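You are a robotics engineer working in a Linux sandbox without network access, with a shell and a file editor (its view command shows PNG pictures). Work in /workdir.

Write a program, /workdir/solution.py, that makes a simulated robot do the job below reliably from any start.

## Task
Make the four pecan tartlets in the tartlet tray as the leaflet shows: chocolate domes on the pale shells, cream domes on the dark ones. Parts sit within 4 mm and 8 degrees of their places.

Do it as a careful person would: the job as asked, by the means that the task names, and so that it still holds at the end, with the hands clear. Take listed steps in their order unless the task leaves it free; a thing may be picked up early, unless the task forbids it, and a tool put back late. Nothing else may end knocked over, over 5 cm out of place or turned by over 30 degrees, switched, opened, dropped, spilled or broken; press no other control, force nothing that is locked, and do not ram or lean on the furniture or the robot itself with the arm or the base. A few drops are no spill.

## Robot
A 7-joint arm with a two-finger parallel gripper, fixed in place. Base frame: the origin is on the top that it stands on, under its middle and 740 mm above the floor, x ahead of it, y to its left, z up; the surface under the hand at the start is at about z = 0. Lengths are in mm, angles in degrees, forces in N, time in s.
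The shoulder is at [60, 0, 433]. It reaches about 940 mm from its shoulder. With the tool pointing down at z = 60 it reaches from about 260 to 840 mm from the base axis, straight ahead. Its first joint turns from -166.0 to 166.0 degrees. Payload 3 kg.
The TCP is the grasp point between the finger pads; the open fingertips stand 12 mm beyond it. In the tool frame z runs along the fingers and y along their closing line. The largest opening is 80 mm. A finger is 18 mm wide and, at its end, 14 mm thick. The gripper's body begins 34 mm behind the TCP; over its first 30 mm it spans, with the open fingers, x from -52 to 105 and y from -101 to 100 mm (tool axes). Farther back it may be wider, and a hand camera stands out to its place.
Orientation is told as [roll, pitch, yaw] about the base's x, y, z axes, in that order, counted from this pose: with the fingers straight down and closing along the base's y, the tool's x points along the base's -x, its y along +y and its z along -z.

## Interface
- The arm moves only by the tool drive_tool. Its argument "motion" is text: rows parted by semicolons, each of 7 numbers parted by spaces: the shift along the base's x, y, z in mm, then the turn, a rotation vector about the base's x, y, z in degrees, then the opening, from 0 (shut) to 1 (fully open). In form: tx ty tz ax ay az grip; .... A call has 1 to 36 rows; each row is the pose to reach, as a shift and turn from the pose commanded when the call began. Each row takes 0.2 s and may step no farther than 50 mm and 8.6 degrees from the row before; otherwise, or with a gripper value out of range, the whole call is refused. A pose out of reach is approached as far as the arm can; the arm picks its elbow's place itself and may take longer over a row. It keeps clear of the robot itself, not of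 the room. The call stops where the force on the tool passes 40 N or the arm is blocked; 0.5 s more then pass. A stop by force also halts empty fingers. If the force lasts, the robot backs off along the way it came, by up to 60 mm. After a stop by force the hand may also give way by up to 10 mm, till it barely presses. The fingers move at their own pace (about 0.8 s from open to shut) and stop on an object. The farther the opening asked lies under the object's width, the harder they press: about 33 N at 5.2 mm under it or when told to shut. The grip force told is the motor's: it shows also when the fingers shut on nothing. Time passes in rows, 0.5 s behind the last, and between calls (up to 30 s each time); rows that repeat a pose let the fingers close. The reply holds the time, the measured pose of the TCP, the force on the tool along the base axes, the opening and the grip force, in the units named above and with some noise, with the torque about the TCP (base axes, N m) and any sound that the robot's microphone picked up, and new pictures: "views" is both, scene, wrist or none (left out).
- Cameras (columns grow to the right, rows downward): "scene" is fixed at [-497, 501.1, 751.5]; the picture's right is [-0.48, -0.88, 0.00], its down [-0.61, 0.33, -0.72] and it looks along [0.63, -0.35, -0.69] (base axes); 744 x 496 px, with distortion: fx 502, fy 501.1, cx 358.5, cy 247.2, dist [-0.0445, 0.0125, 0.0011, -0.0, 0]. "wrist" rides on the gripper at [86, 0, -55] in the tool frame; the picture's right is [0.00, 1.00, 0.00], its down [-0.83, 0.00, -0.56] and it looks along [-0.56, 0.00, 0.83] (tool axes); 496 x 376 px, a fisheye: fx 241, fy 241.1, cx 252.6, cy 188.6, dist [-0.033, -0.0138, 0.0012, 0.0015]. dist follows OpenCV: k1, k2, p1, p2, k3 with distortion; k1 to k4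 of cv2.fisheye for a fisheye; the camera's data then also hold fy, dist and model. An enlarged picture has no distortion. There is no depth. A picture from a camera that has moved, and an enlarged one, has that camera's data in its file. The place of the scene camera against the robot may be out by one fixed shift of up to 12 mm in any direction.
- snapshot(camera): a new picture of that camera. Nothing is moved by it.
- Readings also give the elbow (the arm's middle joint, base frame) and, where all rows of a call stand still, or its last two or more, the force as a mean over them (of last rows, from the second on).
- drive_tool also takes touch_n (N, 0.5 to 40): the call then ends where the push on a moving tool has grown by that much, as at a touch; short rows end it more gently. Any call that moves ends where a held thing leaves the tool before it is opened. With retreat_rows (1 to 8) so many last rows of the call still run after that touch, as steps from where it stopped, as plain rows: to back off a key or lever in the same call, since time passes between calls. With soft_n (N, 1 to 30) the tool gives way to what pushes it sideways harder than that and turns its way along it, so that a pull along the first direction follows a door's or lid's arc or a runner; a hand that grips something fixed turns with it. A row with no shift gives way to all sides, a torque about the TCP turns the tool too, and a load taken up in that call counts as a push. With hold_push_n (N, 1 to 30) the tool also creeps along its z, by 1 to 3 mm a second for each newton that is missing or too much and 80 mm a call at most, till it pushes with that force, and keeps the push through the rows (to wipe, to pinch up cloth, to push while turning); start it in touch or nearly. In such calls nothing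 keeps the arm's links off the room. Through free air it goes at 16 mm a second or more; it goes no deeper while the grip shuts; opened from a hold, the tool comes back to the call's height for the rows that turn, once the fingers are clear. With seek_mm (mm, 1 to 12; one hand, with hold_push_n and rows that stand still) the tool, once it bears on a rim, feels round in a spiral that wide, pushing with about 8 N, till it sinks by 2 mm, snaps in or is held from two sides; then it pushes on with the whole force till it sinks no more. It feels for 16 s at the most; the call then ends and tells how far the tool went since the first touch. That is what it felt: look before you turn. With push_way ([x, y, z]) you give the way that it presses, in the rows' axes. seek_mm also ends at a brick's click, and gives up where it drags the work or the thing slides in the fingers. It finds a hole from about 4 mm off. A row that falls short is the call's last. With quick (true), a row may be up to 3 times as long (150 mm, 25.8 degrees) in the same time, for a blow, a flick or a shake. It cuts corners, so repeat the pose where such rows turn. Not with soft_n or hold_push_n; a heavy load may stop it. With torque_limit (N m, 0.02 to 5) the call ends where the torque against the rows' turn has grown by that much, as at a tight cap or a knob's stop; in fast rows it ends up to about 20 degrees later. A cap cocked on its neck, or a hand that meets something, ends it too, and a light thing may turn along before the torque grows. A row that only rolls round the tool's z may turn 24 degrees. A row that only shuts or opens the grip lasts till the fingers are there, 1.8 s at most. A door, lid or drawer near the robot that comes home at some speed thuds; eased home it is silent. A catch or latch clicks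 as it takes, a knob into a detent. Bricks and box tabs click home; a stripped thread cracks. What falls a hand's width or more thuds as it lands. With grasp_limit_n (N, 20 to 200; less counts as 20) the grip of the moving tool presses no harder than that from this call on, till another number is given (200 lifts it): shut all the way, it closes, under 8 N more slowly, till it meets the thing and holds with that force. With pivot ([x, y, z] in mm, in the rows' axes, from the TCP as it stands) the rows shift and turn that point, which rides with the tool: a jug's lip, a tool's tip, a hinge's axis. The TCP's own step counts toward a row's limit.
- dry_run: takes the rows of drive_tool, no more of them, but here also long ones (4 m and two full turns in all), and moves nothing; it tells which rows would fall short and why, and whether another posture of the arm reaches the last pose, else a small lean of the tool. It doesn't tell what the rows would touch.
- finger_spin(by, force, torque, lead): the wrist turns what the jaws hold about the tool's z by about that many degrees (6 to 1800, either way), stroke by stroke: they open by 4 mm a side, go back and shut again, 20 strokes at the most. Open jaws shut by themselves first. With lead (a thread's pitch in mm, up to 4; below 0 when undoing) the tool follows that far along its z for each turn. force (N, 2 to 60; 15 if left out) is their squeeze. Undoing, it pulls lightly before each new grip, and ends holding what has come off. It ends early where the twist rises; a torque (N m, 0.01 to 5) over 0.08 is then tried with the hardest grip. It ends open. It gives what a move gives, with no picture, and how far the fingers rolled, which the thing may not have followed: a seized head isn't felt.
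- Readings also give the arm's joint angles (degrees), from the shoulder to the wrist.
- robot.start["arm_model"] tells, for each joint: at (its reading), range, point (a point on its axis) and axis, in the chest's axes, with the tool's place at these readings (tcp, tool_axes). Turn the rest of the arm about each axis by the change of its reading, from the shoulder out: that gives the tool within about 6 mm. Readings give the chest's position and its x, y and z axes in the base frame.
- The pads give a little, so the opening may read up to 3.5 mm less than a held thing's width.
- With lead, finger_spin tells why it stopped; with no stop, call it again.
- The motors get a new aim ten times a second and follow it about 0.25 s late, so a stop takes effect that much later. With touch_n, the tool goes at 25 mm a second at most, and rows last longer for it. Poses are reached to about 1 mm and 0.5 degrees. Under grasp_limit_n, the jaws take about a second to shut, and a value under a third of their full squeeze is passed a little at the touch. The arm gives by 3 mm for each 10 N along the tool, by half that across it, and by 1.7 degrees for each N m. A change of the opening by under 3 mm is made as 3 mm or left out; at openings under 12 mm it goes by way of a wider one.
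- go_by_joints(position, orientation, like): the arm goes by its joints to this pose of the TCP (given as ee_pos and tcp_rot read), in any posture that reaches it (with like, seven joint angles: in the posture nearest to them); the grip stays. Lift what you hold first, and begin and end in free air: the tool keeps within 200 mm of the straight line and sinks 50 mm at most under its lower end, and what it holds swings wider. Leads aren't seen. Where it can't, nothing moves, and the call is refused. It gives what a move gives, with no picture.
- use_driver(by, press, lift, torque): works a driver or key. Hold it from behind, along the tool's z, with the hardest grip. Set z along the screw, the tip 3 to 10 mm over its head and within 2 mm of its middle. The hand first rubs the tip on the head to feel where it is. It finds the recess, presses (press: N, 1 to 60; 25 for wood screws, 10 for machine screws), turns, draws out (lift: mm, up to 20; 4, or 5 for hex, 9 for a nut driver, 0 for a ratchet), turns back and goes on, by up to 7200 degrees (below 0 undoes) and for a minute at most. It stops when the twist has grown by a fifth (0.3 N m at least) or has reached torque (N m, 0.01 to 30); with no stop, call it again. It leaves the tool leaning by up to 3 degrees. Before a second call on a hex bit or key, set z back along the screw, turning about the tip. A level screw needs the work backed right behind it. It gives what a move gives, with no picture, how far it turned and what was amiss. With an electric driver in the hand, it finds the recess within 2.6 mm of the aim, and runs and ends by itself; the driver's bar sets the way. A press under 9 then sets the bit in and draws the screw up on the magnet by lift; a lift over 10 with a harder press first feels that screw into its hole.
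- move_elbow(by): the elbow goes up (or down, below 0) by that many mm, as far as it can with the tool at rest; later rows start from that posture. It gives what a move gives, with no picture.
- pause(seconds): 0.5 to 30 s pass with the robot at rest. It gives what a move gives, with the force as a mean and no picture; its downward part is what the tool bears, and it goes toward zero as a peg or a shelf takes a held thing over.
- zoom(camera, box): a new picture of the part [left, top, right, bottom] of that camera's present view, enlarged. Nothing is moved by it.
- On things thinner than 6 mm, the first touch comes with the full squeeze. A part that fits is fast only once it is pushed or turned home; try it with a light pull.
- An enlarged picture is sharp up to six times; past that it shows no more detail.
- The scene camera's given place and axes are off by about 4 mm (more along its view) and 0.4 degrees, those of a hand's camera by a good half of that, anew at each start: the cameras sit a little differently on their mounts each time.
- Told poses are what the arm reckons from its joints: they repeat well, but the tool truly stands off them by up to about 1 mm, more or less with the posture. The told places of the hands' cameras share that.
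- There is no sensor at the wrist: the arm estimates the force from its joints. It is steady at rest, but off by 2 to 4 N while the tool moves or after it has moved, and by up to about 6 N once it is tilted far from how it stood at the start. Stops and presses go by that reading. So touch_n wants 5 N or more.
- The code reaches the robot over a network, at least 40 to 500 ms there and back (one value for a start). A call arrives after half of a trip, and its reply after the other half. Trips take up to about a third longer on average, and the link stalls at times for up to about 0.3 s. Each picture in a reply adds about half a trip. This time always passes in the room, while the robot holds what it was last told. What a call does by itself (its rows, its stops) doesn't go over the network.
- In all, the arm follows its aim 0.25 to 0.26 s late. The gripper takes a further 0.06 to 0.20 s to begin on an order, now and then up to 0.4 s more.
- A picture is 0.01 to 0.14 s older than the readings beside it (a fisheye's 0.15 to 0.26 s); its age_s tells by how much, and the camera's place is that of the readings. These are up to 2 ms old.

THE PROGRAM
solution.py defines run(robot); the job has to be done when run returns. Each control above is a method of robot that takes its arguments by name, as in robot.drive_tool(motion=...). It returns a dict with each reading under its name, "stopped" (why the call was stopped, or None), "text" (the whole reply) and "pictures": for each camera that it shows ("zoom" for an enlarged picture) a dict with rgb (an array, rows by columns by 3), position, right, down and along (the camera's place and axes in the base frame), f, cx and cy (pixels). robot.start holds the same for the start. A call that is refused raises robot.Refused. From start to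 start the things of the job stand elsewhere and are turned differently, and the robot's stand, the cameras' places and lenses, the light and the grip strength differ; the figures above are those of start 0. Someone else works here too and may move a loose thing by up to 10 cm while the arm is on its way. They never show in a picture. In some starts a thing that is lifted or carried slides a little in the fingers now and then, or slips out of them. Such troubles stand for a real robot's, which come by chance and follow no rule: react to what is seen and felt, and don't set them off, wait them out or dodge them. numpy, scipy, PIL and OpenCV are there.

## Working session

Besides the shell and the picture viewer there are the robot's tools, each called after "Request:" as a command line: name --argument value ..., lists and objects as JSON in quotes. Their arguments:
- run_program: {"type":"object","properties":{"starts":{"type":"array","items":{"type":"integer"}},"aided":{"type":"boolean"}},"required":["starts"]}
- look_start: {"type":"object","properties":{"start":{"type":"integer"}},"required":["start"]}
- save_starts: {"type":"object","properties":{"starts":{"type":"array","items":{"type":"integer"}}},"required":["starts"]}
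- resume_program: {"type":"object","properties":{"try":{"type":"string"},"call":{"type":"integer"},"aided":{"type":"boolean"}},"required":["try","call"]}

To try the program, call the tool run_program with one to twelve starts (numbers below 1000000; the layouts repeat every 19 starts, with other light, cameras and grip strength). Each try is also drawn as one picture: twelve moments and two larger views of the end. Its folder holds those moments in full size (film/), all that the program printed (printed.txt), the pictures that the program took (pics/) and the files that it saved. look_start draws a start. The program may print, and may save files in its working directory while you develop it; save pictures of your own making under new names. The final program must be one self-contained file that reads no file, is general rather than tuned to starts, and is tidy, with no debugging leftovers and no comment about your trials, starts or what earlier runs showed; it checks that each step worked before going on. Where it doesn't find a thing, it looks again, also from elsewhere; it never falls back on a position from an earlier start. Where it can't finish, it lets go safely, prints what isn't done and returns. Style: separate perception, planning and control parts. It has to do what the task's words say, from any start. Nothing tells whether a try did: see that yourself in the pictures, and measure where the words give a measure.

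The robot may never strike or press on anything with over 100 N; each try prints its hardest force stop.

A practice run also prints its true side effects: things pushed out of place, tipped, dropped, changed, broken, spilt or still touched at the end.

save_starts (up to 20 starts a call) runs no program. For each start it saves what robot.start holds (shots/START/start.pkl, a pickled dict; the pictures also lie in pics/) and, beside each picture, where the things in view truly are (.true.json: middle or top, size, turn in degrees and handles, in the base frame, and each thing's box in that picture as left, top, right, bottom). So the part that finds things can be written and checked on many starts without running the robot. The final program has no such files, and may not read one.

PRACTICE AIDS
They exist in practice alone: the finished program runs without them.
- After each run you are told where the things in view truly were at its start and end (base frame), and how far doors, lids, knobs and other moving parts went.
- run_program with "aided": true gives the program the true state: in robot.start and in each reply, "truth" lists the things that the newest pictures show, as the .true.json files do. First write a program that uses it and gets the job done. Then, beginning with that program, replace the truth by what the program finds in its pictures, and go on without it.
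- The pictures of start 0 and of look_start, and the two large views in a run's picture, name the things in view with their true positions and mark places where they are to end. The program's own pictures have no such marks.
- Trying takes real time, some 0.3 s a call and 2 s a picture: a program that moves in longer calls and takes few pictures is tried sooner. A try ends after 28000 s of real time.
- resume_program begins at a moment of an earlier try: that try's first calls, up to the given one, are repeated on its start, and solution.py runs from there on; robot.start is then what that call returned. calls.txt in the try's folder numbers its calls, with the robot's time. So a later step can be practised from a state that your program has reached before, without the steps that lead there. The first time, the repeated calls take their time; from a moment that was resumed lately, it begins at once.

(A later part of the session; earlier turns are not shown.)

```bash
cd /workdir && sed -n 330,600p dev/p2_plan.py
```

```text
            twin = next((p for p in found if p.kind is known.kind and p.pose.distance(known.pose) < 28), None)
            in_sight = (np.abs(known.middle - centre)[:2].max() < half - 65 and not self.on_tray(known.middle)
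                        and any(view.sees(known.middle + 42 * circle(8)).all() for view in views))
            if twin:
                found.remove(twin)
                known.pose = known.pose.shifted((twin.middle - known.middle) * [1, 1, 0])
                known.doubtful = twin.doubtful
            elif in_sight:
                self.loose.remove(known)
        for part in found:
            if self.on_tray(part.middle):
                part.pose = self.fallen(part.pose)
        self.loose += found
        self.sightings += [part.middle for part in found if not part.doubtful]

    def blocks(self):
        """The tall things. Behind the leaflet and the parts the room is not known, so that is barred as well."""
        if self.leaflet is None:
            return list(STAND)
        walls = []
        for skew in (-12, 12):
            frame = upright(self.leaflet.p, self.leaflet.yaw + skew)
            depth = max([225] + [frame.local(place)[1] + 150 for place in self.sightings])
            walls.append(Box((-2000, depth, -500), (2000, depth + 1000, 2000), frame))
        return [*STAND, *leaflet_blocks(self.leaflet), *walls]

    def columns(self, work_at=None, wider=0.0):
        """The parts as obstacles. Of those at the point of work only the stack counts, and a little lower."""
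        def near(part):
            return work_at is not None and np.linalg.norm((part.middle - work_at)[:2]) < 25

        stacked = [part for part in self.stacked() if part.kind is not FILLING]
        return ([part.column(wider) for part in self.loose + stacked if not near(part)]
                + [part.column(lower=2.5) for part in stacked if near(part)])

    def tray_block(self):
        corner = np.array([*TRAY_HALF, TRAY_TOP - 1.5])
        return Box(-corner, corner, self.tray)

    def low_things(self, work_at=None, wider=0.0):
        return self.columns(work_at, wider) + ([self.tray_block()] if self.tray else [])

    def backdrops(self, point):
        """The blocks that may show behind a part at a point, with their colours, from the bottom up."""
        stack = self.stack_at(point)
        tops = [layer for layer in stack if layer is stack[-1] or layer.kind is FILLING]
        return [(self.tray_block(), TRAY_COLOUR)] + [
            (layer.column(wider=3.5 * (layer.kind is FILLING)), layer.kind.colour) for layer in tops]

    def obstacles(self, level=0.0, work_at=None):
        """The obstacles for a way at or over a level, or for work on what lies at a point."""
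        rail = [] if work_at is not None and self.on_rail(work_at) else self.rail
        return Obstacles([*self.blocks(), SELF_GUARD], self.low_things(work_at) + rail, level)


class Planner:
    LEANS = (0, 8, 15, 22, 28, -12, -22, -32, -42)

    def __init__(self, kinematics):
        self.kinematics = kinematics
        self.refused = []  # poses to which the robot would not go

    def doubt(self, joints):
        """How near each posture comes to a refused pose."""
        place, R, _, _ = self.kinematics.forward(joints)
        unlike = [np.hypot(np.linalg.norm(place - pose.p, axis=1) / 60, np.linalg.norm(R - pose.R, axis=(1, 2)) / 0.5)
                  for pose in self.refused]
        return 1 - np.min([np.ones(len(joints)), *unlike], axis=0)

    def strain(self, joints, body, obstacles):
        """How awkward each posture is; infinite where it comes too near to something."""
        cramped = np.sum(np.maximum(1 - self.kinematics.room(joints) / 22, 0) ** 2, axis=1)
        twisted = (joints[:, 2] / 70) ** 2 + np.abs(joints[:, 4]) / 200
        stretched = np.maximum(55 - joints[:, 3], 0) / 25
        tight = obstacles.intrusion(body, joints, extra=9) / 7
        strain = 3 * cramped + twisted + stretched + tight + 5 * self.doubt(joints)
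        return np.where(obstacles.intrusion(body, joints) > 0, np.inf, strain)

    @staticmethod
    def travel(start, goals):
        return np.max(np.abs(goals - start) * [1, 1, 1.3, 1, 1.3, 1, 0.6], axis=-1) / 110

    @staticmethod
    def likeness(R, earlier):
        """How much a turn of the tool is like those of some earlier poses."""
        return sum(max(0, 6 - Pose(R=R).angle(other) / 14) for other in earlier)

    def holds(self, kind):
        """The holds on a kind of part, each with its width and its handicap; those off its middle are for tight spots."""
        holds = [(hold_pose(kind, grip_turn, lean), width, abs(lean) / 22 + (lean < 0) / 4 + grip_turn / 90)
                 for (grip_turn, width), lean in itertools.product(kind.grips, self.LEANS)]
        return holds + [(hold_pose(kind, grip_turn, 0) @ Pose((aside, 0, 0)), width, 4 + grip_turn / 90)
                        for (grip_turn, width), aside in itertools.product(kind.grips, (-6, 6))]

    def stances(self, target, is_round, hold, body, obstacles, level):
        """Ways to bring the tool to a hold on the target, turned as its symmetry allows."""
        holds = [upright((0, 0, 0), yaw) @ hold for yaw in range(0, 360, 15 if is_round else 180)]
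        poses = [target @ turned for turned in holds]
        joints, index = self.kinematics.postures(poses)
        costs = self.strain(joints, body, obstacles)
        joints, index, costs = (array[np.isfinite(costs)] for array in (joints, index, costs))
        if not len(joints):
            return []
        lifts = np.maximum(level - (body.centres(joints)[..., 2] - body.radii).min(axis=1), 18)
        places = np.array([poses[i].p for i in index]) + np.outer(lifts, UP)
        hovers, found = self.kinematics.solve(places, np.array([poses[i].R for i in index]), joints, rounds=7)
        costs = (costs + self.strain(hovers, body, obstacles)) / 2
        return [Stance(holds[index[k]], lifts[k], hovers[k], costs[k]) for k in np.flatnonzero(found & np.isfinite(costs))]

    def seatings(self, start, seat, kind, hold, width, obstacles):
        """Ways to set a held part on its seat, best first."""
        body = Body(self.kinematics, width, FINGER_PLAY / 2)
        level = CARRY_LEVEL + 5 + kind.tip_height
        stances = self.stances(seat.shifted(release_height(kind, hold) * UP), kind.shape.round, hold, body,
                               obstacles, level)
        return sorted(stances, key=lambda stance: stance.cost + self.travel(start, stance.joints))

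    def grasps(self, start, part, obstacles, seat, seat_obstacles):
        """Ways to take a part such that it can then be set on its seat, best first."""
        grasps, kind = [], part.kind
        for hold, width, handicap in self.holds(kind):
            if len(grasps) > 8 and handicap > min(grasp.cost for grasp in grasps):
                continue
            ends = self.seatings(start, seat, kind, hold, width, seat_obstacles)
            if not ends:
                continue
            end_joints, end_costs = np.array([end.joints for end in ends]), np.array([end.cost for end in ends])
            body = Body(self.kinematics, width, FINGER_PLAY)
            level = CARRY_LEVEL + 7 + kind.tip_height
            for grasp in self.stances(part.pose, kind.shape.round, hold, body, obstacles, level):
                R = part.pose.R @ grasp.hold.R
                slant = abs(np.degrees(np.arcsin(R[2, 1])))
                grasp.width = width
                grasp.cost += (handicap + slant / 4 + self.likeness(R, part.setbacks) / 2
                               + self.travel(start, grasp.joints) / 2
                               + np.min(end_costs + self.travel(grasp.joints, end_joints) / 2))
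                grasps.append(grasp)
        return sorted(grasps, key=lambda grasp: grasp.cost)

    def rolls(self, start, part, obstacles):
        """Ways to roll an overturned pecan on its spot, best first: over its end if face down, else about its length."""
        (grip_turn, width), rolls = part.kind.grips[part.pose.tilt > 60], []
        body = Body(self.kinematics, width, FINGER_PLAY)
        frame = upright(part.middle - part.kind.shape.height / 2 * UP, part.pose.yaw)
        for roll in self.stances(frame, False, hold_pose(part.kind, grip_turn, ROLL_LEAN), body, obstacles, EMPTY_LEVEL):
            tool = frame @ roll.hold
            sweep = [tool.swung(part.middle, -angle * tool.R[:, 1]).shifted(7 * UP) for angle in np.linspace(0, ROLL_ANGLE, 5)]
            joints, found = self.kinematics.solve(np.array([pose.p for pose in sweep]), np.array([pose.R for pose in sweep]),
                                                  np.tile(roll.joints, (len(sweep), 1)))
            ends_face_down = (sweep[-1].R @ tool.R.T @ part.rolled(180 * part.face_down).R)[2, 2] < -0.6
            cost = (self.strain(joints, body, obstacles).max() + self.travel(joints[0], joints[-1]) + 10 * ends_face_down
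                    + self.travel(start, roll.joints) / 2 + self.likeness(tool.R, part.setbacks) / 2)
            if found.all() and np.isfinite(cost):
                rolls.append(replace(roll, hold=part.pose.inverse() @ tool, cost=cost, width=width))
        return sorted(rolls, key=lambda roll: roll.cost)

    def can_seat(self, start, world, well):
        """Whether any hold lets the next layer of a well be set down."""
        seat, kind = world.aim(well), world.next_kind(well)
        obstacles = world.obstacles(work_at=seat.p)
        return any(self.seatings(start, seat, kind, hold, width, obstacles) for hold, width, _ in self.holds(kind))

    def can_fill(self, start, world):
        """Whether that goes for all layers of all wells."""
        return all(self.can_seat(start, world.foreseen(layer), well) for well in WELLS for layer in range(LAYERS))

    def pinches(self, start, bridges, obstacles):
        """Ways to bring the fingertips just over two wells, on either side of a bridge, best first."""
        body, pinches = Body(self.kinematics, BRIDGE_WIDTH, FINGER_PLAY), []
        for bridge, lean in itertools.product(bridges, (0, 15, -15, 28)):
            R = tool_axes(0, lean)
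            hold = Pose(R @ [0, 0, -12] + (2 + 9 * abs(R[2, 0])) * UP, R)
            pinches += [replace(pinch, hold=bridge @ pinch.hold, cost=pinch.cost + abs(lean) / 10)
                        for pinch in self.stances(bridge, False, hold, body, obstacles, 65)]
        return sorted(pinches, key=lambda pinch: pinch.cost + self.travel(start, pinch.joints))

    def lookouts(self, start, target, distance, body, obstacles, apart_from=(), turned_from=()):
        """Postures that look down at the target from about that far, best first.

        They look from another side than the hand did at some earlier poses, or are turned against others.
        """
        poses, costs, eyes = [], [], [pose.apply(CAMERA.p) for pose in apart_from]
        for yaw, lean, aside, scale in itertools.product(range(0, 360, 30), (-25, -10, 5, 22), (0, 20), (1, 1.4)):
            R = tool_axes(yaw, lean)
            sight = R @ CAMERA.R @ turn("x", aside)[:, 2]
            eye = target - scale * distance * sight
            if not any(block.hides(eye, target + 35 * circle(6)).any() for block in obstacles.blocks):
                poses.append(Pose(eye - R @ CAMERA.p, R))
                costs.append(angle_between(sight, -UP) / 25 + 2 * (scale - 1) + abs(lean) / 60
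                             + sum(max(0, 3 - angle_between(sight, target - other) / 10) for other in eyes)
                             + self.likeness(R, turned_from))
        if not poses:
            return []
        joints, index = self.kinematics.postures(poses)
        costs = np.array(costs)[index] + self.strain(joints, body, obstacles) + self.travel(start, joints)
        return [joints[k] for k in np.argsort(costs) if np.isfinite(costs[k])]

    def faults(self, joints, body, obstacles):
        """What is wrong with postures on the way: too near to something, cramped, or carrying high or aslant."""
        faults = [obstacles.intrusion(body, joints, extra=8),
                  np.linalg.norm(np.maximum(8 - self.kinematics.room(joints), 0), axis=1)]
        if body.load is not None:
            place, R, _, _ = self.kinematics.forward(joints)
            faults += [np.maximum((place + R @ body.load.p)[:, 2] - obstacles.level - 8, 0) / 12,
                       np.maximum(angle_between(R @ body.load.R[:, 2], UP) - 8, 0) / 12]
        return np.stack(faults, axis=1)

    @staticmethod
    def between(stops, body, spacing):
        """Postures along straight joint moves through the stops, close enough to miss nothing."""
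        path = [stops[0]]
        for a, b in zip(stops, stops[1:]):
            hops = np.linalg.norm(np.diff(body.centres(np.linspace(a, b, 5)), axis=0), axis=2).max(axis=1)
            path += list(np.linspace(a, b, int(hops.sum() / spacing) + 3)[1:])

    def relax(self, path, body, obstacles):
        """Pull a path tight, like a band that the faults push aside."""
        path, count = path.copy(), len(path) - 2
        tension = 0.15 * np.kron(2 * np.eye(count) - np.eye(count, k=1) - np.eye(count, k=-1), np.eye(7))
        probes = np.vstack([np.zeros(7), 0.05 * np.eye(7)])
        for damping in np.geomspace(0.01, 1.0, 22):
            faults = self.faults((path[1:-1, None] + probes).reshape(-1, 7), body, obstacles).reshape(count, 8, -1)
            slopes = (faults[:, 1:] - faults[:, :1]) / 0.05
            pull = 0.15 * np.diff(path, 2, axis=0) - np.einsum("njf,nf->nj", slopes, faults[:, 0])
            stiffness = tension + block_diag(*(slopes @ slopes.transpose(0, 2, 1))) + damping * np.eye(7 * count)
            step = np.linalg.solve(stiffness, pull.ravel()).reshape(count, 7)
            path[1:-1] += step * 8 / max(np.abs(step).max(), 8)
        return path

    def thin_out(self, path, body, obstacles):
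        """The fewest stops of a path between which straight joint moves do about as well; None if it is blocked."""
        allowed = obstacles.intrusion(body, path[[0, -1]], extra=2)
        carried = self.faults(path, body, obstacles)[:, 2:].sum(axis=1)
        stops, here = [], 0
        while here < len(path) - 1:
            for there in range(len(path) - 1, here, -1):
                if np.abs(path[there] - path[here])[:6].max() > 65 and there > here + 1:
                    continue
                move = self.between(path[[here, there]], body, 10)
                near_end = np.abs(move[:, None] - path[[0, -1]]).max(axis=2) < 12
                if (np.all(obstacles.intrusion(body, move, extra=2) <= 0.5 + np.max(near_end * allowed, axis=1))
                        and self.kinematics.room(path[there]).min() > 2
                        and self.faults(move, body, obstacles)[:, 2:].sum(axis=1).max() < carried[here:there + 1].max() + 1):
                    break
            else:
                return None
            stops.append(path[there])
            here = there
        return stops

    def route(self, start, goal, body, obstacles):
        """Stops on a clear way from one posture to another; None if none is found."""
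        drawn_in = [[np.r_[end[0], pitch, 0, 145, end[4], 35 - pitch, end[6]] for end in (start, goal)] for pitch in (10, -15)]
        for detour in [[]] + drawn_in:
            path = self.between([start, *detour, goal], body, 40)
            if body.load is not None or detour or obstacles.intrusion(body, path, extra=5).max() > 0:
                path = self.relax(path, body, obstacles)
            stops = self.thin_out(path, body, obstacles)
            if stops:
                return stops
        return None
```

```bash
cd /workdir && sed -n 1,340p dev/p3_job.py
```

```text
# ----------------------------------------------------------------------------------------------
# Control
# ----------------------------------------------------------------------------------------------

class Trouble(Exception):
    """A step did not work out."""


class OutOfReach(Trouble):
    """The arm cannot get there."""


class Arm:
    """The robot's moves and its grip."""

    ROW_TIME = 0.2
    TOUCH = 8.0
    LIGHT_HOLD = 1.1

    def __init__(self, robot):
        self.robot = robot
        self.opening = FULLY_OPEN
        self.last_felt = None
        self._read(robot.start)

    def _read(self, reply):
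        self.pose = Pose(reply["ee_pos"], turn("xyz", reply["tcp_rot"]) @ TOOL_DOWN)
        self.joints = np.array(reply["joint angles"], float)
        self.width, self.squeeze = reply["gripper_width"], reply["grip_force"]
        self.lost_touch = "left the tool" in (reply["stopped"] or "")
        self.stopped = None if self.lost_touch else reply["stopped"]
        if self.squeeze > 0.35 or self.lost_touch:
            self.last_felt = self.pose.p

    def _drive(self, steps, **options):
        rows = [" ".join(f"{value:.4f}" for value in (*step, self.opening / FULLY_OPEN)) for step in steps]
        self._read(self.robot.drive_tool(motion="; ".join(rows), **options))

    def slide(self, goal, speed=80.0, feeling=False):
        """Move the tool straight to a near pose, if feeling only up to a touch. Tells how far it stays from it."""
        for _ in range(3):
            step = self.pose.step_to(goal)
            count = int(min(35, max(np.linalg.norm(step[:3]) / speed / self.ROW_TIME, np.linalg.norm(step[3:]) / 5) + 2))
            shares = (1 - np.cos(np.linspace(0, np.pi, count + 1)[1:])) / 2
            self._drive(np.outer(np.r_[shares, 1], step), **({"touch_n": self.TOUCH} if feeling else {}))
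            if not self.lost_touch:
                break
        return self.pose.distance(goal)

    def swing(self, pose, joints):
        """Go to a pose by the joints. Tells whether the robot took the order."""
        orientation = Rotation.from_matrix(pose.R @ TOOL_DOWN).as_euler("xyz", degrees=True)
        for _ in range(3):
            try:
                self._read(self.robot.go_by_joints(position=pose.p.tolist(), orientation=orientation.tolist(),
                                                   like=joints.tolist()))
            except self.robot.Refused:
                return False
            if not self.lost_touch:
                break
        return True

    def settle(self):
        self._read(self.robot.pause(seconds=0.5))

    def set_fingers(self, opening):
        self.opening = min(opening, FULLY_OPEN)
        self._drive(np.zeros((2, 6)))

    def resting_place(self):
        """The jaws rest only at whole millimetres from some origin. Find such a place near the present opening."""
        place = self.width
        for hop, step in ((4, 0.16), (0, 0.08), (4, 0.04)):
            self.set_fingers(place + hop + 0.5)
            place += step if self.width < self.opening else -step
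        return place

    def grip(self, width):
        """Close by millimetres till the part is felt, for all the parts break or dent in a firm grip.

        Jaws that stall short of their order may squeeze with all their force, so each order lies as far
        over a resting place as it can.
        """
        for limit in width - 0.6 - np.arange(5):
            self.set_fingers(width + 5)
            if self.squeeze > self.TOUCH:
                break
            place = self.resting_place()
            self.set_fingers(place - np.ceil(place - limit) + 0.39)
            if self.squeeze > self.LIGHT_HOLD:
                return True
        return False

    def let_go(self):
        self.set_fingers(self.width + 9)


class Eyes:
    """The hand camera."""

    def __init__(self, robot, arm, world):
        self.robot, self.arm, self.world = robot, arm, world
        self.lens = View(robot.start["pictures"]["wrist"], Pose(), [])
        self.on_tool = arm.pose.inverse() @ self.lens.told
        self.mount = Pose()

    def _view(self, picture, things):
        view = View(picture, self.mount, self.world.blocks() + things)
        view.blocks += hand_blocks(self.tool(view), self.arm.width)
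        return view

    def tool(self, view):
        """Where the tool stood when the view was taken."""
        return view.told @ self.on_tool.inverse()

    def wide(self, things=()):
        """The whole view, with some low things counted as being in the way."""
        return self._view(self.robot.snapshot(camera="wrist")["pictures"]["wrist"], list(things))

    def of_tray(self):
        return self.wide(self.world.columns(wider=2))

    def of_part(self, part):
        """An enlarged view of a part and what is round it."""
        camera = self.arm.pose @ self.on_tool
        pixels = self.lens.project(part.middle + (part.kind.shape.radius + 17) * circle(12) @ camera.R.T, camera)
        half = min(max(np.ptp(pixels, axis=0).max() / 2, 30), self.lens.size.min() / 2)
        middle = np.clip((pixels.min(axis=0) + pixels.max(axis=0)) / 2, half, self.lens.size - half)
        corner, side = np.int32(middle - half), int(2 * half)
        box = [int(value) for value in (*corner, *(corner + side))]
        picture = self.robot.zoom(camera="wrist", box=box)["pictures"]["zoom"]
        return self._view(picture, self.world.low_things(part.middle, wider=2))


@dataclass
class Load:
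    """A part in the hand."""
    part: Part
    pose: Pose          # in the tool's frame
    width: float
    slack: float = 0.0  # how much of a tilt in the fingers is left for the part to settle by itself
    markings: np.ndarray = None

    def __post_init__(self):
        self.up = self.pose.R[:, 2]

    @property
    def hold(self):
        """The tool's pose in the frame that is to stand upright on a seat, with the part just over it."""
        shape, up = self.part.kind.shape, self.pose.R[:, 2]
        back = unit(np.cross(up, self.up)) * min(angle_between(up, self.up), self.slack)
        frame = Pose(self.pose.apply(shape.height / 2 * UP), self.pose.R).nudged(np.r_[0, 0, 0, back])
        return (frame @ Pose(frame.local(self.pose.apply(shape.points))[:, 2].min() * UP)).inverse()


class Mover:
    """Takes the arm about on planned ways."""

    def __init__(self, arm, world, kinematics):
        self.arm, self.world, self.kinematics = arm, world, kinematics
        self.planner = Planner(kinematics)
        self.load = None

    def body(self):
        if self.load:
            return Body(self.kinematics, self.load.width, load=self.load.pose, kind=self.load.part.kind)
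        return Body(self.kinematics, FULLY_OPEN)

    def way(self):
        return self.world.obstacles(CARRY_LEVEL if self.load else EMPTY_LEVEL)

    def travel(self, goal):
        """Go to a posture along a clear way. Tells whether there is one."""
        stops = self.planner.route(self.arm.joints, goal, self.body(), self.way())
        for joints in stops or []:
            if not self.arm.swing(self.kinematics.pose(joints), joints):
                self.planner.refused.append(self.kinematics.pose(joints))
                return False
            if self.arm.stopped:
                raise Trouble(f"the arm was stopped on its way: {self.arm.stopped}")
        if stops:
            self.arm.settle()
        return stops is not None

    def travel_to_one(self, postures):
        """Go to the first of the postures that can be reached, and tell which."""
        waiting = list(range(min(len(postures), 80)))
        for _ in waiting[:12]:
            index = waiting[np.argmin(self.planner.doubt(np.array(postures)[waiting]).round(1))]
            if self.travel(postures[index]):
                return index
            waiting.remove(index)
        raise OutOfReach("found no way for the arm")

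    def look_at(self, point, distance, apart_from=(), turned_from=()):
        self.travel_to_one(self.planner.lookouts(self.arm.joints, point, distance, self.body(), self.way(),
                                                 apart_from, turned_from))

    def tour(self, radius, shift):
        """Stop at places round the robot from which the hand camera overlooks the table."""
        angles = np.clip(np.array(SURVEY_ANGLES) + shift, -110, 110)
        for angle in angles[::1 if abs(self.arm.joints[0] - angles[0]) < abs(self.arm.joints[0] - angles[-1]) else -1]:
            joints, _ = self.kinematics.postures([Pose(around_arm(radius, angle, SURVEY_HEIGHT), tool_axes(angle, -22))])
            if len(joints) and self.travel(joints[np.argmin(np.abs(joints[:, 4]))]):
                yield

    def rise(self):
        """Straight up, till the hand and its load are over the loose parts."""
        body = self.body()
        bottom = (body.centres(self.arm.joints[None])[0, :, 2] - body.radii).min()
        if bottom < 70:
            self.arm.slide(self.arm.pose.shifted(max(self.way().level + 5 - bottom, 18) * UP), speed=50)

    def withdraw(self):
        """Take the empty hand off what it was at."""
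        if self.arm.opening < FULLY_OPEN:
            if self.arm.squeeze > 0.35:
                self.arm.let_go()
            self.rise()
            self.arm.set_fingers(FULLY_OPEN)


# ----------------------------------------------------------------------------------------------
# The job
# ----------------------------------------------------------------------------------------------

class Scout:
    """Keeps what is known of the table up to date."""

    def __init__(self, mover, eyes, world):
        self.mover, self.eyes, self.world = mover, eyes, world
        self.table = None
        self.tours = itertools.cycle(SURVEY_TOURS)

    def first_survey(self):
        """Find the leaflet, the tray and the parts."""
        arm = self.mover.arm
        arm.slide(Pose([*arm.pose.p[:2], SURVEY_HEIGHT], arm.pose.R), speed=120)
        views = []
        for _ in SURVEY_TOURS:
            views += [self.eyes.wide() for _ in self.mover.tour(*next(self.tours))]
            self.table = table_colour(views)
            self.world.leaflet = find_leaflet(views, self.table)
            if self.world.leaflet is None:
                continue
            for view in views:
                view.blocks += leaflet_blocks(self.world.leaflet)
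            self.world.tray = find_tray(views, self.table)
            if self.world.tray:
                self.world.tray_home = self.world.tray.p
                self.note_parts(views, ARM_AXIS, 960)
                self.world.note_rail()
                return
        raise Trouble("could not find the tray and the leaflet")

    def calibrate(self):
        """Find the camera's place on the hand from views of the tray with the hand turned all round."""
        views = []
        for _ in range(4):
            self.mover.look_at(self.world.tray.p, 250, turned_from=[self.eyes.tool(view) for view in views])
            views.append(self.eyes.of_tray())
        mount = find_mount(views, self.world.tray)
        if mount is None:
            self.find_tray_again()
            raise Trouble("the views of the tray do not agree")
        self.eyes.mount = mount
        self.check_tray()

    def survey_again(self):
        self.note_parts([self.eyes.wide() for _ in self.mover.tour(*next(self.tours))], ARM_AXIS, 960)

    def note_parts(self, views, centre, half):
        stacks = [part.column(wider=1.5) for part in self.world.stacked()]
        self.world.revise(find_parts(views, self.table, centre, half, stacks), views, centre, half)

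    def search_near(self, point):
        self.mover.look_at(point, 300)
        self.note_parts([self.eyes.wide()], point, 260)

    def search_stack(self, well, kind):
        """Look for a part that may have fallen on a tartlet."""
        stack, part = self.world.stack(well), Part(kind, self.world.fallen(self.world.seat(well, 0)))
        self.mover.look_at(part.middle, 190)
        self.check_tray()
        fit = self.fit(part, [self.eyes.of_part(replace(part, kind=stack[0].kind))], shift=9, tilt=10)
        if fit.support > 0.75 and all(fit.pose.distance(layer.pose) > 7 for layer in stack
                                      if layer.kind.shape.height == kind.shape.height):
            part.pose = fit.pose
            self.world.loose.append(part)

    def search(self, kind, point):
        """Look near a point, then in the tray, then all over the table, till no part of a kind is missing."""
        self.search_near(point)
        if self.world.lacks(kind):
            self.search_near(self.world.tray.p)
        for well in sorted(WELLS, key=lambda well: np.linalg.norm(self.world.seat(well, 0).p - point)):
            if self.world.lacks(kind) and self.world.layers[well]:
                self.search_stack(well, kind)
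        if self.world.lacks(kind):
            self.survey_again()

    def find_tray_again(self):
        self.mover.look_at(self.world.tray.p, 380)
        tray = find_tray([self.eyes.wide()], self.table)
        tray = tray or find_tray([self.eyes.wide() for _ in self.mover.tour(*next(self.tours))], self.table)
        if tray is None:
            raise Trouble("lost sight of the tray")
        self.world.move_tray(tray)

    def check_tray(self):
        """The tray's place as the camera sees it from where it is now, if enough of it shows."""
        view, load = self.eyes.of_tray(), self.mover.load
        if load:
            side = load.part.kind.shape.radius + 3
            view.blocks.append(Box((-side, -side, 0), (side, side, 20), self.eyes.tool(view) @ load.pose))
        fit = fit_pose([view], TRAY, self.world.tray, np.array([4, 4, 3, 0.3, 0.3, 1]), spans=(8, 6, 4, 3, 2, 2))
        if fit.share < 0.08:
            return
        if fit.support < 0.55:
            self.find_tray_again()
            raise Trouble("the tray is not where it was")
        self.world.tray = upright([*fit.pose.p[:2], 0], fit.pose.yaw)

    def fit(self, part, views, shift, tilt):
        """Fit a part to close views, as it looks against what it lies on."""
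        shape = shape_against(part.kind, self.world.backdrops(part.middle))
        if part.kind is PECAN:
            fit, part.face_down = fit_pecan(views, shape, part, shift, tilt)
        else:
            fit = fit_part(views, shape, part.pose, shift, tilt)
        return replace(fit, pose=self.world.settled(replace(part, pose=fit.pose)))

    def confirm(self, part):
        """Look at a loose part and what lies round it before going for it, and give the close view."""
        self.mover.look_at(part.middle, 170, turned_from=part.setbacks)
        self.note_parts([self.eyes.wide()], part.middle, 180)
        view = self.eyes.of_part(part)
        try:
            self.locate(part, [view], 0.68 if part in self.world.loose else 0.85)
```

```bash
cd /workdir && sed -n 340,670p dev/p3_job.py; cat dev/wrap.py
```

```text
            self.locate(part, [view], 0.68 if part in self.world.loose else 0.85)
        except Trouble:
            self.world.disbelieve(part)
            raise
        self.world.loose = [other for other in self.world.loose if other.pose.distance(part.pose) > 15] + [part]
        return view

    def locate(self, part, views, support=0.4):
        """Bring a loose part's pose up to date with close views of it."""
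        tilt = 1 if self.world.on_rail(part.middle) else 3 if self.world.stack_at(part.middle) else 10
        fit = self.fit(part, views, shift=6, tilt=tilt)
        if min(fit.latest, fit.merit) < support:
            raise Trouble(f"a {part.kind.name} is not where it was seen")
        part.pose = fit.pose

    def inspect(self, well, part):
        """Look down on a part that should be the next layer of a well, and count it if it sits there.

        What seems amiss is looked at from a second side as well.
        """
        views = []
        for _ in range(2):
            self.mover.look_at(part.middle, 190, apart_from=[self.eyes.tool(view) for view in views])
            self.check_tray()
            views.append(self.eyes.of_part(part))
            views[-1].play /= 5
            fit = self.fit(part, views, shift=3, tilt=6)
            found = max(fit.latest, fit.support) > 0.6
            if found and not self.world.fault(well, replace(part, pose=fit.pose)):
                break
        part.pose = fit.pose
        if not found:
            self.world.loose.remove(part)
            raise Trouble(f"a {part.kind.name} is not on its seat")
        if fault := self.world.fault(well, part):
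            self.world.trim(well, part)
            raise Trouble(f"a {part.kind.name} {fault}")
        self.world.count_in(well, part)


class Handler:
    """Takes parts and sets them down."""

    def __init__(self, mover, scout):
        self.mover, self.scout = mover, scout
        self.arm, self.eyes, self.world, self.planner = mover.arm, scout.eyes, scout.world, mover.planner

    def grasps(self, part, targets):
        """Ways to take a part, for the first of the targets that any hold allows."""
        obstacles = self.world.obstacles(work_at=part.middle)
        for target in targets:
            grasps = self.planner.grasps(self.arm.joints, part, obstacles, target, self.world.obstacles(work_at=target.p))
            if grasps:
                return grasps
        raise OutOfReach(f"found no way to take a {part.kind.name}")

    def rolls(self, part):
        """Ways to roll an overturned part where it lies; one that is face down needs level ground for that."""
        if part.pose.tilt < 60 and (part.pose.tilt > 8 or part.pose.p[2] > BOARD_TOP + 4):
            return []
        return self.planner.rolls(self.arm.joints, part, self.world.obstacles(work_at=part.middle))

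    def take(self, part, view, plan):
        """Close the fingers on a part in one of the ways that a plan gives for it, and tell which."""
        name, views = part.kind.name, [view]
        for _ in range(3):
            planned, grasps = copy.copy(part), plan(part)
            grasp = grasps[self.mover.travel_to_one([grasp.joints for grasp in grasps])]
            views.append(self.eyes.of_part(part))
            self.scout.locate(part, views)
            if planned.pose.distance(part.pose) < 5 and planned.pose.angle(part.pose) < 6:
                break
        else:
            raise Trouble(f"the views of a {name} do not agree")
        self.arm.opening = grasp.width + FINGER_PLAY
        goal, over = planned.pose @ grasp.hold, (part.kind.shape.height - part.kind.tip_height + 7) * UP
        if self.arm.slide(goal.shifted(part.middle - planned.middle + over)) > 3:
            raise Trouble(f"could not come at a {name}")
        self.scout.locate(part, views + [self.eyes.of_part(part)])
        if self.arm.slide(goal.shifted(part.middle - planned.middle), speed=10, feeling=True) > 2.5:
            raise Trouble(f"the fingers met something at a {name}")
        if self.arm.stopped:
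            self.arm.slide(self.arm.pose.shifted(0.8 * UP))
        if not self.arm.grip(grasp.width):
            self.arm.let_go()
            raise Trouble(f"the fingers missed a {name}")
        return grasp

    def roll(self, part, view):
        """Turn an overturned part upright. One that is face down is stood on its end and eased over that."""
        self.take(part, view, self.rolls)
        axis, floor = -self.arm.pose.R[:, 1], part.pose.apply(part.kind.shape.points)[:, 2].min()
        swung = self.arm.pose.swung(part.middle, ROLL_ANGLE * axis).shifted((floor - part.middle[2]) * UP)
        way = ROLL_OVER_END[0 if part.pose.tilt < 60 else -1:]
        onward = np.cross(axis, UP)
        poses = [swung.shifted(distance * onward + height * UP) for distance, height in way]
        self.arm.slide(self.arm.pose.shifted(16 * UP), speed=30)
        self.arm.slide(poses[0].shifted(7 * UP))
        for pose in poses:
            self.arm.slide(pose, speed=10, feeling=True)
        self.arm.let_go()
        part.pose, part.face_down = upright([*(part.middle + 12 * onward)[:2], floor], part.pose.yaw), False
        self.mover.withdraw()

    def pick(self, part, targets):
        """Take a part, upright if it can be turned where it lies, in a hold with which it can go on one of the targets."""
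        view = self.scout.confirm(part)
        for _ in range(2):
            if part.overturned and self.rolls(part):
                self.roll(part, view)
                view = self.scout.confirm(part)
        grasp = self.take(part, view, lambda part: self.grasps(part, targets))
        pose = self.arm.pose.inverse() @ part.pose
        self.mover.load = Load(part, pose.shifted([0, -pose.apply(part.kind.hold_height * UP)[1], 0]), grasp.width)
        self.world.loose.remove(part)
        if part.pose.tilt < 1 and part.pose.p[2] <= BOARD_TOP:
            self.world.vacated.append(part.pose)
        self.mover.rise()
        self.watch_load()

    def watch_load(self):
        """See that the part is still in the fingers, and how it sits there now."""
        load, kind = self.mover.load, self.mover.load.part.kind
        view = self.eyes.of_part(Part(kind, self.arm.pose @ load.pose))
        tool = self.eyes.tool(view)
        guess = tool @ load.pose
        if load.markings is not None and np.corrcoef(load.markings, markings(view, kind.shape, guess))[0, 1] > 0.6:
            return
        fit = fit_load(view, kind.shape, guess, tool)
        felt = np.array_equal(self.arm.last_felt, self.arm.pose.p)
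        if fit.support > (0.5 if felt else 0.7) and (felt or fit.pose.distance(guess) < 4):
            load.pose = tool.inverse() @ fit.pose
            load.markings = markings(view, kind.shape, fit.pose) if kind.shape.marks else None
        elif not felt:
            self.unload(self.world.fallen(Pose(self.arm.last_felt, guess.R)))
            raise Trouble(f"a {kind.name} slipped out of the fingers")

    def unload(self, pose):
        part, self.mover.load = self.mover.load.part, None
        part.pose = pose
        self.world.loose.append(part)

    def release_pose(self, target):
        """The tool's pose, near the present one, that has the load over the target."""
        kind, hold = self.mover.load.part.kind, self.mover.load.hold
        yaw = (target.inverse() @ self.arm.pose @ hold.inverse()).yaw
        return target @ upright(release_height(kind, hold) * UP, yaw if kind.shape.round else 180 * round(yaw / 180)) @ hold

    def seatings(self, target):
        """Ways to set the load on a target; if none has it level, those that leave it tilted."""
        load = self.mover.load
        for slack in (6, 30):
            load.slack = slack
            seatings = self.planner.seatings(self.arm.joints, target, load.part.kind, load.hold, load.width,
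                                             self.world.obstacles(work_at=target.p))
            if seatings:
                break
        return seatings

    def carry(self, target):
        """Bring the load over a target. Tells whether its hold allows that."""
        for _ in range(3):
            seatings = self.seatings(target)
            if not seatings:
                return False
            try:
                self.mover.travel_to_one([seating.joints for seating in seatings])
            except OutOfReach:
                return False
            planned = self.release_pose(target)
            self.watch_load()
            if planned.distance(self.release_pose(target)) < 6 and planned.angle(self.release_pose(target)) < 7:
                break
        return True

    def set_down(self, target, leeway=4.0):
        """Lower the load on the target below it and let go."""
        goal = self.release_pose(target)
        self.arm.slide(Pose([*goal.p[:2], max(self.arm.pose.p[2], goal.p[2])], goal.R), speed=40)
        if self.arm.slide(goal, speed=12, feeling=True) > leeway:
            self.mover.rise()
            raise Trouble(f"a {self.mover.load.part.kind.name} met something over its place")
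        pose = self.arm.pose @ self.mover.load.pose
        self.arm.let_go()
        self.unload(upright([*pose.p[:2], target.p[2]], pose.yaw))
        self.mover.withdraw()

    def set_aside(self):
        """Put the load down on a spare place."""
        kind = self.mover.load.part.kind
        place = next((place for place in self.world.spare_places(kind) if self.carry(place)), None)
        if place is None:
            raise Trouble(f"found no place for a {kind.name}")
        self.set_down(place, leeway=10)

    def slide_tray(self, shift):
        """Slide the tray over the table, with the fingers in two of its empty wells."""
        pinches = self.planner.pinches(self.arm.joints, self.world.bridges(), self.world.obstacles())
        goal = pinches[self.mover.travel_to_one([pinch.joints for pinch in pinches])].hold
        self.arm.opening = BRIDGE_WIDTH + FINGER_PLAY
        self.arm.slide(goal)
        if self.arm.slide(goal.shifted(-7.5 * UP), speed=10, feeling=True) < 2.5:
            self.arm.set_fingers(BRIDGE_WIDTH)
            self.arm.slide(self.arm.pose.shifted(shift), speed=20)
            self.arm.let_go()
        self.mover.withdraw()
        self.scout.find_tray_again()


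class Job:
    """Works through the leaflet, and goes over a step again where it did not work out."""

    TRIES_PER_LAYER = 12

    def __init__(self, robot):
        self.arm, self.world = Arm(robot), World()
        self.eyes = Eyes(robot, self.arm, self.world)
        self.mover = Mover(self.arm, self.world, Kinematics(robot.start))
        self.scout = Scout(self.mover, self.eyes, self.world)
        self.handler = Handler(self.mover, self.scout)
        self.tries = dict.fromkeys(itertools.product(WELLS, range(LAYERS)), 0)

    def next_well(self):
        wells = [well for well in self.world.open_wells() if self.tries[well, self.world.layers[well]] < self.TRIES_PER_LAYER]
        return wells[0] if wells else None

    def bring(self, well, part):
        """Bring a part onto the next seat of a well, by way of a spare place if one hold cannot do that."""
        if not self.mover.load:
            self.tend_tray()
            if not self.mover.planner.can_seat(self.arm.joints, self.world, well):
                raise OutOfReach(f"the seat of a {part.kind.name} is out of reach")
            self.handler.pick(part, [self.world.aim(well), *self.world.spare_places(part.kind)])
        if part.face_down or not self.handler.carry(self.world.aim(well)):
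            self.handler.set_aside()
            return False
        self.scout.check_tray()
        self.handler.set_down(self.world.aim(well))
        return True

    def tend_tray(self):
        """Draw the tray a little back if someone has pushed it to where a seat is out of reach."""
        way = self.world.tray_home - self.world.tray.p
        if np.linalg.norm(way) > 15:
            if not self.mover.planner.can_fill(self.arm.joints, self.world):
                self.attempt(self.handler.slide_tray, unit(way) * min(np.linalg.norm(way), 42))
            self.world.tray_home = self.world.tray.p

    def add_layer(self, well, part):
        """A part that sits in its well a little amiss and cannot be taken again is left as it is."""
        in_well = not self.mover.load and self.world.well_at(part.middle) == well
        try:
            if in_well and not self.world.fault(well, part) or self.bring(well, part):
                self.scout.inspect(well, part)
        except OutOfReach:
            if not in_well or part.overturned or part.pose.distance(self.world.aim(well)) > 8:
                raise
            print(f"not put right: a {part.kind.name} {self.world.fault(well, part)}")
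            self.world.count_in(well, part)

    def recover(self, part):
        """Get clear after a step has failed, and find the part again."""
        part.setbacks.append(self.arm.pose)
        if self.mover.load:
            self.handler.watch_load()
            return
        self.mover.withdraw()
        if part not in self.world.loose or not self.world.stack_at(part.middle):
            self.scout.search(part.kind, part.middle)

    def attempt(self, step, *arguments):
        try:
            step(*arguments)
        except (Trouble, self.arm.robot.Refused) as trouble:
            print(trouble)
            return False
        return True

    def build(self):
        while well := self.next_well():
            kind, load = self.world.next_kind(well), self.mover.load
            self.tries[well, self.world.layers[well]] += 1
            part = load.part if load else self.world.choose(well)
            if part is None:
                self.attempt(self.scout.search, kind, self.world.tray.p)
            elif part.kind is not kind:
                self.attempt(self.handler.set_aside)
            elif not self.attempt(self.add_layer, well, part) and not self.attempt(self.recover, part):
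                self.attempt(self.recover, part)

    def audit(self):
        """Look once more at the top of each tartlet; what is amiss counts as loose again."""
        for well in WELLS:
            if self.world.layers[well]:
                part = self.world.stack(well)[-1]
                self.world.layers[well] -= 1
                self.world.loose.append(part)
                self.attempt(self.scout.inspect, well, part)

    def leave(self):
        """Let go of everything and take the hand clear."""
        if self.mover.load and not self.attempt(self.handler.set_aside) and self.mover.load:
            self.arm.slide(self.arm.pose.shifted(-CARRY_LEVEL * UP), speed=15, feeling=True)
            self.mover.load = None
        self.mover.withdraw()
        if self.world.tray:
            self.mover.look_at(self.world.tray.p, 380)

    def work(self):
        if self.attempt(self.scout.first_survey):
            any(self.attempt(self.scout.calibrate) for _ in range(3))
            for _ in range(3):
                self.build()
                self.audit()
                if not self.next_well():
                    break
        self.attempt(self.leave)
        for well, count in self.world.layers.items():
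            if count < LAYERS:
                print(f"not done at the well {well}:", ", ".join(kind.name for kind in RECIPE[well][count:]))


def run(robot):
    Job(robot).work()


# ---- dev logging ----
import pickle, time, traceback
_NAMES={'plain tartlet shell':PALE_SHELL,'cocoa tartlet shell':DARK_SHELL,'pecan filling disc':FILLING,'bourbon cream dome':CREAM_DOME,'chocolate dome':CHOCOLATE_DOME,'pecan half':PECAN}
LOG=[];LINES=[];STATE={}
np.set_printoptions(precision=1,suppress=True,linewidth=200)
def say(*a): LINES.append('[%d] '%STATE['r'].n+' '.join(str(x) for x in a))
def _P(p): return None if p is None else (p.p.copy(),p.R.copy())
def _B(B): return [(_P(b.pose),b.half) if isinstance(b,Box) else (b.centre,b.radius,b.top) for b in B]
class _R:
    def __init__(s,r): s.r=r;s.start=r.start;s.Refused=r.Refused;s.n=0;s.truth=None;s.clock=0
    def __getattr__(s,k):
        f=getattr(s.r,k)
        def g(**kw):
            s.n+=1
            if s.n>STATE.get('cap',1500): raise RuntimeError('call cap')
            try: r=f(**kw)
            except s.r.Refused as e:
                say('REFUSED',k,str(e)[:30],np.round(kw.get('position',0)),np.round(kw.get('like',0)));LOG.append(dict(t='refused',n=s.n,kw=kw,joints=STATE['job'].arm.joints));raise
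            if r.get('truth'): s.truth=r['truth']
            s.clock=r.get('clock',s.clock)
            if r.get('stopped'): say('STOP',k,r['stopped'][:75],r.get('ee_pos'),r.get('wrist_force'),r.get('grip_force'))
            extra=[l for l in r['text'].split('\n') if any(w in l for w in('sound','out of reach','heard','thud','crack'))]
            if extra: say('TEXT',' | '.join(extra)[:260])
            if k=='go_by_joints' and np.abs(np.subtract(r['joint angles'],kw['like']))[[1,3,4,5,6]].max()>14: say('LIKE',np.round(kw['like']),r['joint angles'])
            LOG.append(dict(t='call',n=s.n,k=k,kw=kw,r={a:b for a,b in r.items() if a not in('pictures','truth')}))
            return r
        return g
_view0=Eyes._view
def _view(self,picture,things):
    v=_view0(self,picture,things);point=None;r=STATE['r'];v.n=r.n;v.truth=r.truth;J=STATE['job'];L=J.mover.load
    LOG.append(dict(t='view',n=r.n,pic={k:x for k,x in picture.items() if k!='rgb'},mount=_P(self.mount),tool=_P(self.tool(v)),width=self.arm.width,point=point,blocks=_B(v.blocks),truth=r.truth,joints=self.arm.joints,table=J.scout.table,
        tray=_P(J.world.tray),leaflet=_P(J.world.leaflet),layers=dict(J.world.layers),loose=[(p.kind.name,_P(p.pose)) for p in J.world.loose],load=L and (L.part.kind.name,_P(L.pose)),
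        stack=[f.name for f in traceback.extract_stack()[-6:-1]]))
    return v
Eyes._view=_view
_fit0=fit_part
_fl0=fit_load
def fit_load(view,shape,guess,tool): return _note(_fl0(view,shape,guess,tool),'watch_load',[view],shape,guess,(),{})
def fit_part(views,shape,guess,*a,**kw):
    f=_fit0(views,shape,guess,*a,**kw);st=[x.name for x in traceback.extract_stack()]
    return f if st[-2]=='fit_load' else _note(f,st[-3] if st[-2]=='fit' else st[-4] if st[-2]=='fit_pecan' else st[-2],views,shape,guess,a,kw)
def _note(f,who,views,shape,guess,a,kw):
    kind=[k for k in KINDS if k.shape.points is shape.points][0]
    mid=f.pose.apply(shape.height/2*UP);T=[t for t in views[-1].truth or [] if _NAMES.get(t['name']) is kind]
    t=min(T,key=lambda t:np.linalg.norm(t['centre']-mid),default=None)
    if t and np.linalg.norm(t['centre']-mid)>25: t=None
    W=STATE['job'].world;x=()
    if who=='inspect':
        w=W.well_at(mid) or (0,0);x=('off',W.tray.local(mid)-[*w,kind.seat+shape.height/2],'yaw %.1f'%((f.pose.yaw-W.tray.yaw+90)%180-90) if not shape.round else '',kind.name,w)
    say(who,len(views),'sup %.2f/%.2f'%(f.support,f.latest),'at',f.pose.p,'tilt %.1f'%f.pose.tilt,'d %.1f/%.1f'%(guess.distance(f.pose),guess.angle(f.pose)),*(('err',mid-t['centre'],'T',t.get('tilt'),'dyaw %.1f'%((f.pose.yaw-t['yaw']+90)%180-90) if not shape.round else '') if t else ()),*x,'F%.1f'%STATE['job'].arm.squeeze if who=='watch_load' else '')
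    LOG.append(dict(t='fit',who=who,views=[v.n for v in views],guess=_P(guess),pose=_P(f.pose),support=f.support,latest=f.latest,truth=t,kind=[kind.name],edge=shape.edge,backs=[(_B([b])[0],e) for b,e in shape.backdrops],args=(a,kw)))
    return f
_fp0=fit_pose
def fit_pose(views,shape,guess,*a,**kw):
    f=_fp0(views,shape,guess,*a,**kw)
    if shape is TRAY and traceback.extract_stack()[-2].name=='check_tray': say('tray sup %.2f share %.2f'%(f.support,f.share),f.pose.p,'%.1f'%f.pose.yaw)
    return f
def _after(cls,name,fn):
    f0=getattr(cls,name)
    def f(self,*a,**kw):
        r=f0(self,*a,**kw);fn(self,r,*a);return r
    f.__name__=name;setattr(cls,name,f)
def _g(s,r,w):
    o=[];
    for e in LOG[::-1]:
        if e['t']!='call' or e['k']!='drive_tool' or e['kw']['motion'].count(';')!=1: break
        ask=float(e['kw']['motion'].split()[-1])*80
        if ask<w+1: o.append('%.1f>%.1f/%.1f'%(ask,e['r']['gripper_width'],e['r']['grip_force']))
    say('GRIP',r,*o[::-1])
_after(Arm,'grip',_g)
_after(Planner,'grasps',lambda s,r,q,part,*a: say('== grasps',part.kind.name,np.round(part.pose.p),len(r),*((np.int32(r[0].joints),'lean %.0f'%angle_between(r[0].hold.R[:,2],-UP),'w',r[0].width,'cost %.1f'%r[0].cost) if r else ())))
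_after(Planner,'seatings',lambda s,r,q,seat,*a: traceback.extract_stack()[-4].name=='carry' and say('seatings',seat.p,len(r),*((np.int32(r[0].joints),'cost %.1f'%r[0].cost) if r else ())))
_after(Planner,'route',lambda s,r,a,b,*x: r is None and say('NO ROUTE',np.round(a),np.round(b)))
_after(Scout,'calibrate',lambda s,r: say('MOUNT',np.round(Pose().step_to(s.eyes.mount),2).tolist()))
_after(Scout,'first_survey',lambda s,r: say('SURVEY tray',s.world.tray.p,'%.1f'%s.world.tray.yaw,'mount',s.eyes.mount.p,'loose',len(s.world.loose)))
_print=print
def print(*a): say('PRINT',*a)
def _verdict():
    TT=[e['truth'] for e in LOG if e['t']=='view' and e['truth']][::-1]
    if not TT: return ''
    t=next(t for T in TT for t in T if t['name']=='tartlet tray');F=upright([*t['centre'][:2],0],t['yaw']);o=[]
    for L in range(4):
        x=[]
        for w in WELLS:
            k=RECIPE[w][L];c=F.apply([*w,k.seat+k.shape.height/2])
            t=next((t for T in TT for t in T if _NAMES.get(t['name']) is k and np.linalg.norm(t['centre']-c)<20),None)
            x.append('-' if t is None else '%.1f'%np.linalg.norm(t['centre']-c)+('t%d'%t['tilt'] if (t.get('tilt') or 0)>1 else '')+('y%d'%abs((t['yaw']-F.yaw+90)%180-90) if k is PECAN else ''))
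        o.append(' '.join(x))
    return 'TRUE '+' | '.join(o)
def run(robot):
    t0=time.time();r=STATE['r']=_R(robot);job=STATE['job']=Job(r)
    try: job.work()
    except Exception: _print(traceback.format_exc()[-900:])
    finally:
        open('log.txt','w').write('\n'.join(LINES)+'\n');pickle.dump(LOG,open('log.pkl','wb'))
        try: _print(_verdict())
        except Exception as e: _print('no verdict',repr(e)[:80])
        _print('calls',r.n,'real %.0f cpu %.0f'%(time.time()-t0,time.process_time()),'layers',list(job.world.layers.values()),'troubles',sum('PRINT' in l for l in LINES))
```

```bash
cd /workdir && cat dev/ed.py dev/tr.sh dev/lib.py | head -120; ls runs | tail -12; grep -n "PRINT\|STOP" runs/043_start48/log.txt | head -40
```

```text
import re
def sub(f,a,b,cnt=1):
    s=open('/workdir/dev/'+f).read()
    assert s.count(a)>=1,(f,a[:60])
    assert cnt!=1 or s.count(a)==1,(f,'many',a[:60])
    open('/workdir/dev/'+f,'w').write(s.replace(a,b))
def between(f,a,z,b):
    s=open('/workdir/dev/'+f).read();i=s.index(a);j=s.index(z,i+1)
    open('/workdir/dev/'+f,'w').write(s[:i]+b+s[j:])
P0,P1,P2,P3='p0_head.py','p1_see.py','p2_plan.py','p3_job.py'
#!/bin/bash
# troubles of runs, repeated lines folded
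for d in /workdir/runs/$1*; do echo "## $(basename $d)"; grep -E "PRINT|STOP|NO ROUTE|LIKE|TEXT" $d/log.txt | grep -vE "drive_tool stopped in row [12]: the held thing left.* [1-9][0-9]*\.[0-9]$" | sed -E 's/the commanded pose is now.*(\[[^]]*\] \[[^]]*\] [0-9.]+)$/\1/' | cut -c1-${2:-140} | awk '{k=$0; sub(/^\[[0-9]+\] /,"",k); if(k==p){n++} else {if(n)printf " (+%d)",n; if(NR>1)printf "\n"; printf "%s",$0; n=0}; p=k} END{if(n)printf " (+%d)",n; printf "\n"}' | head -${3:-14}; done
import sys,glob,os,pickle,json,time
_src=''.join(open(f).read() for f in sorted(glob.glob('/workdir/dev/p[0-3]_*.py')))
exec(compile(_src,'sol','exec'),globals())
NAMES={'plain tartlet shell':PALE_SHELL,'cocoa tartlet shell':DARK_SHELL,'pecan filling disc':FILLING,'bourbon cream dome':CREAM_DOME,'chocolate dome':CHOCOLATE_DOME,'pecan half':PECAN}
np.set_printoptions(precision=1,suppress=True,linewidth=200)
def toolpose(r): return Pose(r['ee_pos'],turn('xyz',r['tcp_rot'])@TOOL_DOWN)
def alltruth(replies):
    T=[]
    for r in replies:
        for t in r.get('truth',[]):
            if not any(a['name']==t['name'] and np.linalg.norm(np.subtract(a['centre'],t['centre']))<5 for a in T): T.append(t)
    return T
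def UP_(t): return None if t is None else Pose(*t)
class Run:
    def __init__(s,d):
        s.d=sorted(glob.glob('/workdir/runs/'+d+'*'))[0] if not os.path.isdir(d) else d
        s.log=pickle.load(open(s.d+'/log.pkl','rb'));s.V={e['n']:e for e in s.log if e['t']=='view'};s.fits=[e for e in s.log if e['t']=='fit']
    def rgb(s,n): return cv2.imread(sorted([f for f in glob.glob(s.d+'/pics/*.png') if '/000_' not in f],key=lambda f:int(os.path.basename(f).split('_')[0]))[list(s.V).index(n)-len(s.V)])[...,::-1]
    def world(s,n):
        e=s.V[n];w=World();w.tray=UP_(e['tray']);w.leaflet=UP_(e['leaflet']);w.layers=dict(zip(RECIPE,e['layers'].values()));K={k.name:k for k in KINDS}
        w.loose=[Part(K[k],UP_(p)) for k,p in e['loose']];return w
    def view(s,n):
        e=s.V[n];w=s.world(n);rgb=s.rgb(n)
        v=View(dict(e['pic'],rgb=rgb),UP_(e['mount']),hand_blocks(UP_(e['tool']),e['width'])+w.blocks()+(w.low_things(e['point'],2) if e['point'] is not None else []))
        if 'blocks' in e: v.blocks=[Box(-b[1],b[1],UP_(b[0])) if len(b)==2 else Column(*b) for b in e['blocks']]
        v.rgb=rgb;v.n=n;v.tool=UP_(e['tool']);v.e=e;return v
def overlay(v,shape,pose,span=1.5,size=330,label=''):
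    k=size/v.rgb.shape[1];im=cv2.resize(v.rgb,None,fx=k,fy=k,interpolation=cv2.INTER_AREA if k<1 else cv2.INTER_CUBIC).copy()
    e=Edges(v,shape,pose,span)
    if e.count:
        ok=(np.abs(e.offsets(pose))<0.3+2*e.blur)&(e.strength>0.2)
        for p,f,o in zip(v.project(pose.apply(e.points)),e.found,ok):
            cv2.circle(im,tuple(np.int32((p+.5)*k*8)),7,(0,255,0) if o else (255,0,255),-1,cv2.LINE_AA,3)
    cv2.putText(im,'%d %s'%(v.n,label),(3,13),0,0.42,(255,0,0),1)
    out=np.zeros((size,size,3),np.uint8);out[:im.shape[0],:im.shape[1]]=im[:size,:size];return out
def sheet(ims,cols=4,out='/tmp/a.png'):
    ims=list(ims);ims+=[0*ims[0]]*(-len(ims)%cols)
    cv2.imwrite(out,np.vstack([np.hstack(ims[i:i+cols]) for i in range(0,len(ims),cols)])[...,::-1])

def shape_of(R,f):
    k={k.name:k for k in KINDS}[f['kind'][0]]
    if f['who']=='watch_load': return k.shape
    return shape_against(k,R.world(f['views'][-1]).backdrops(UP_(f['guess']).apply(k.shape.height/2*UP)))
042_start38
042_start39
043_start40
043_start41
043_start42
043_start43
043_start44
043_start45
043_start46
043_start47
043_start48
043_start54
48:[164] PRINT found no way to take a dark shell
54:[168] PRINT found no way to take a dark shell
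60:[172] PRINT found no way to take a dark shell
66:[177] PRINT found no way to take a dark shell
68:[181] PRINT a dark shell is not where it was seen
```

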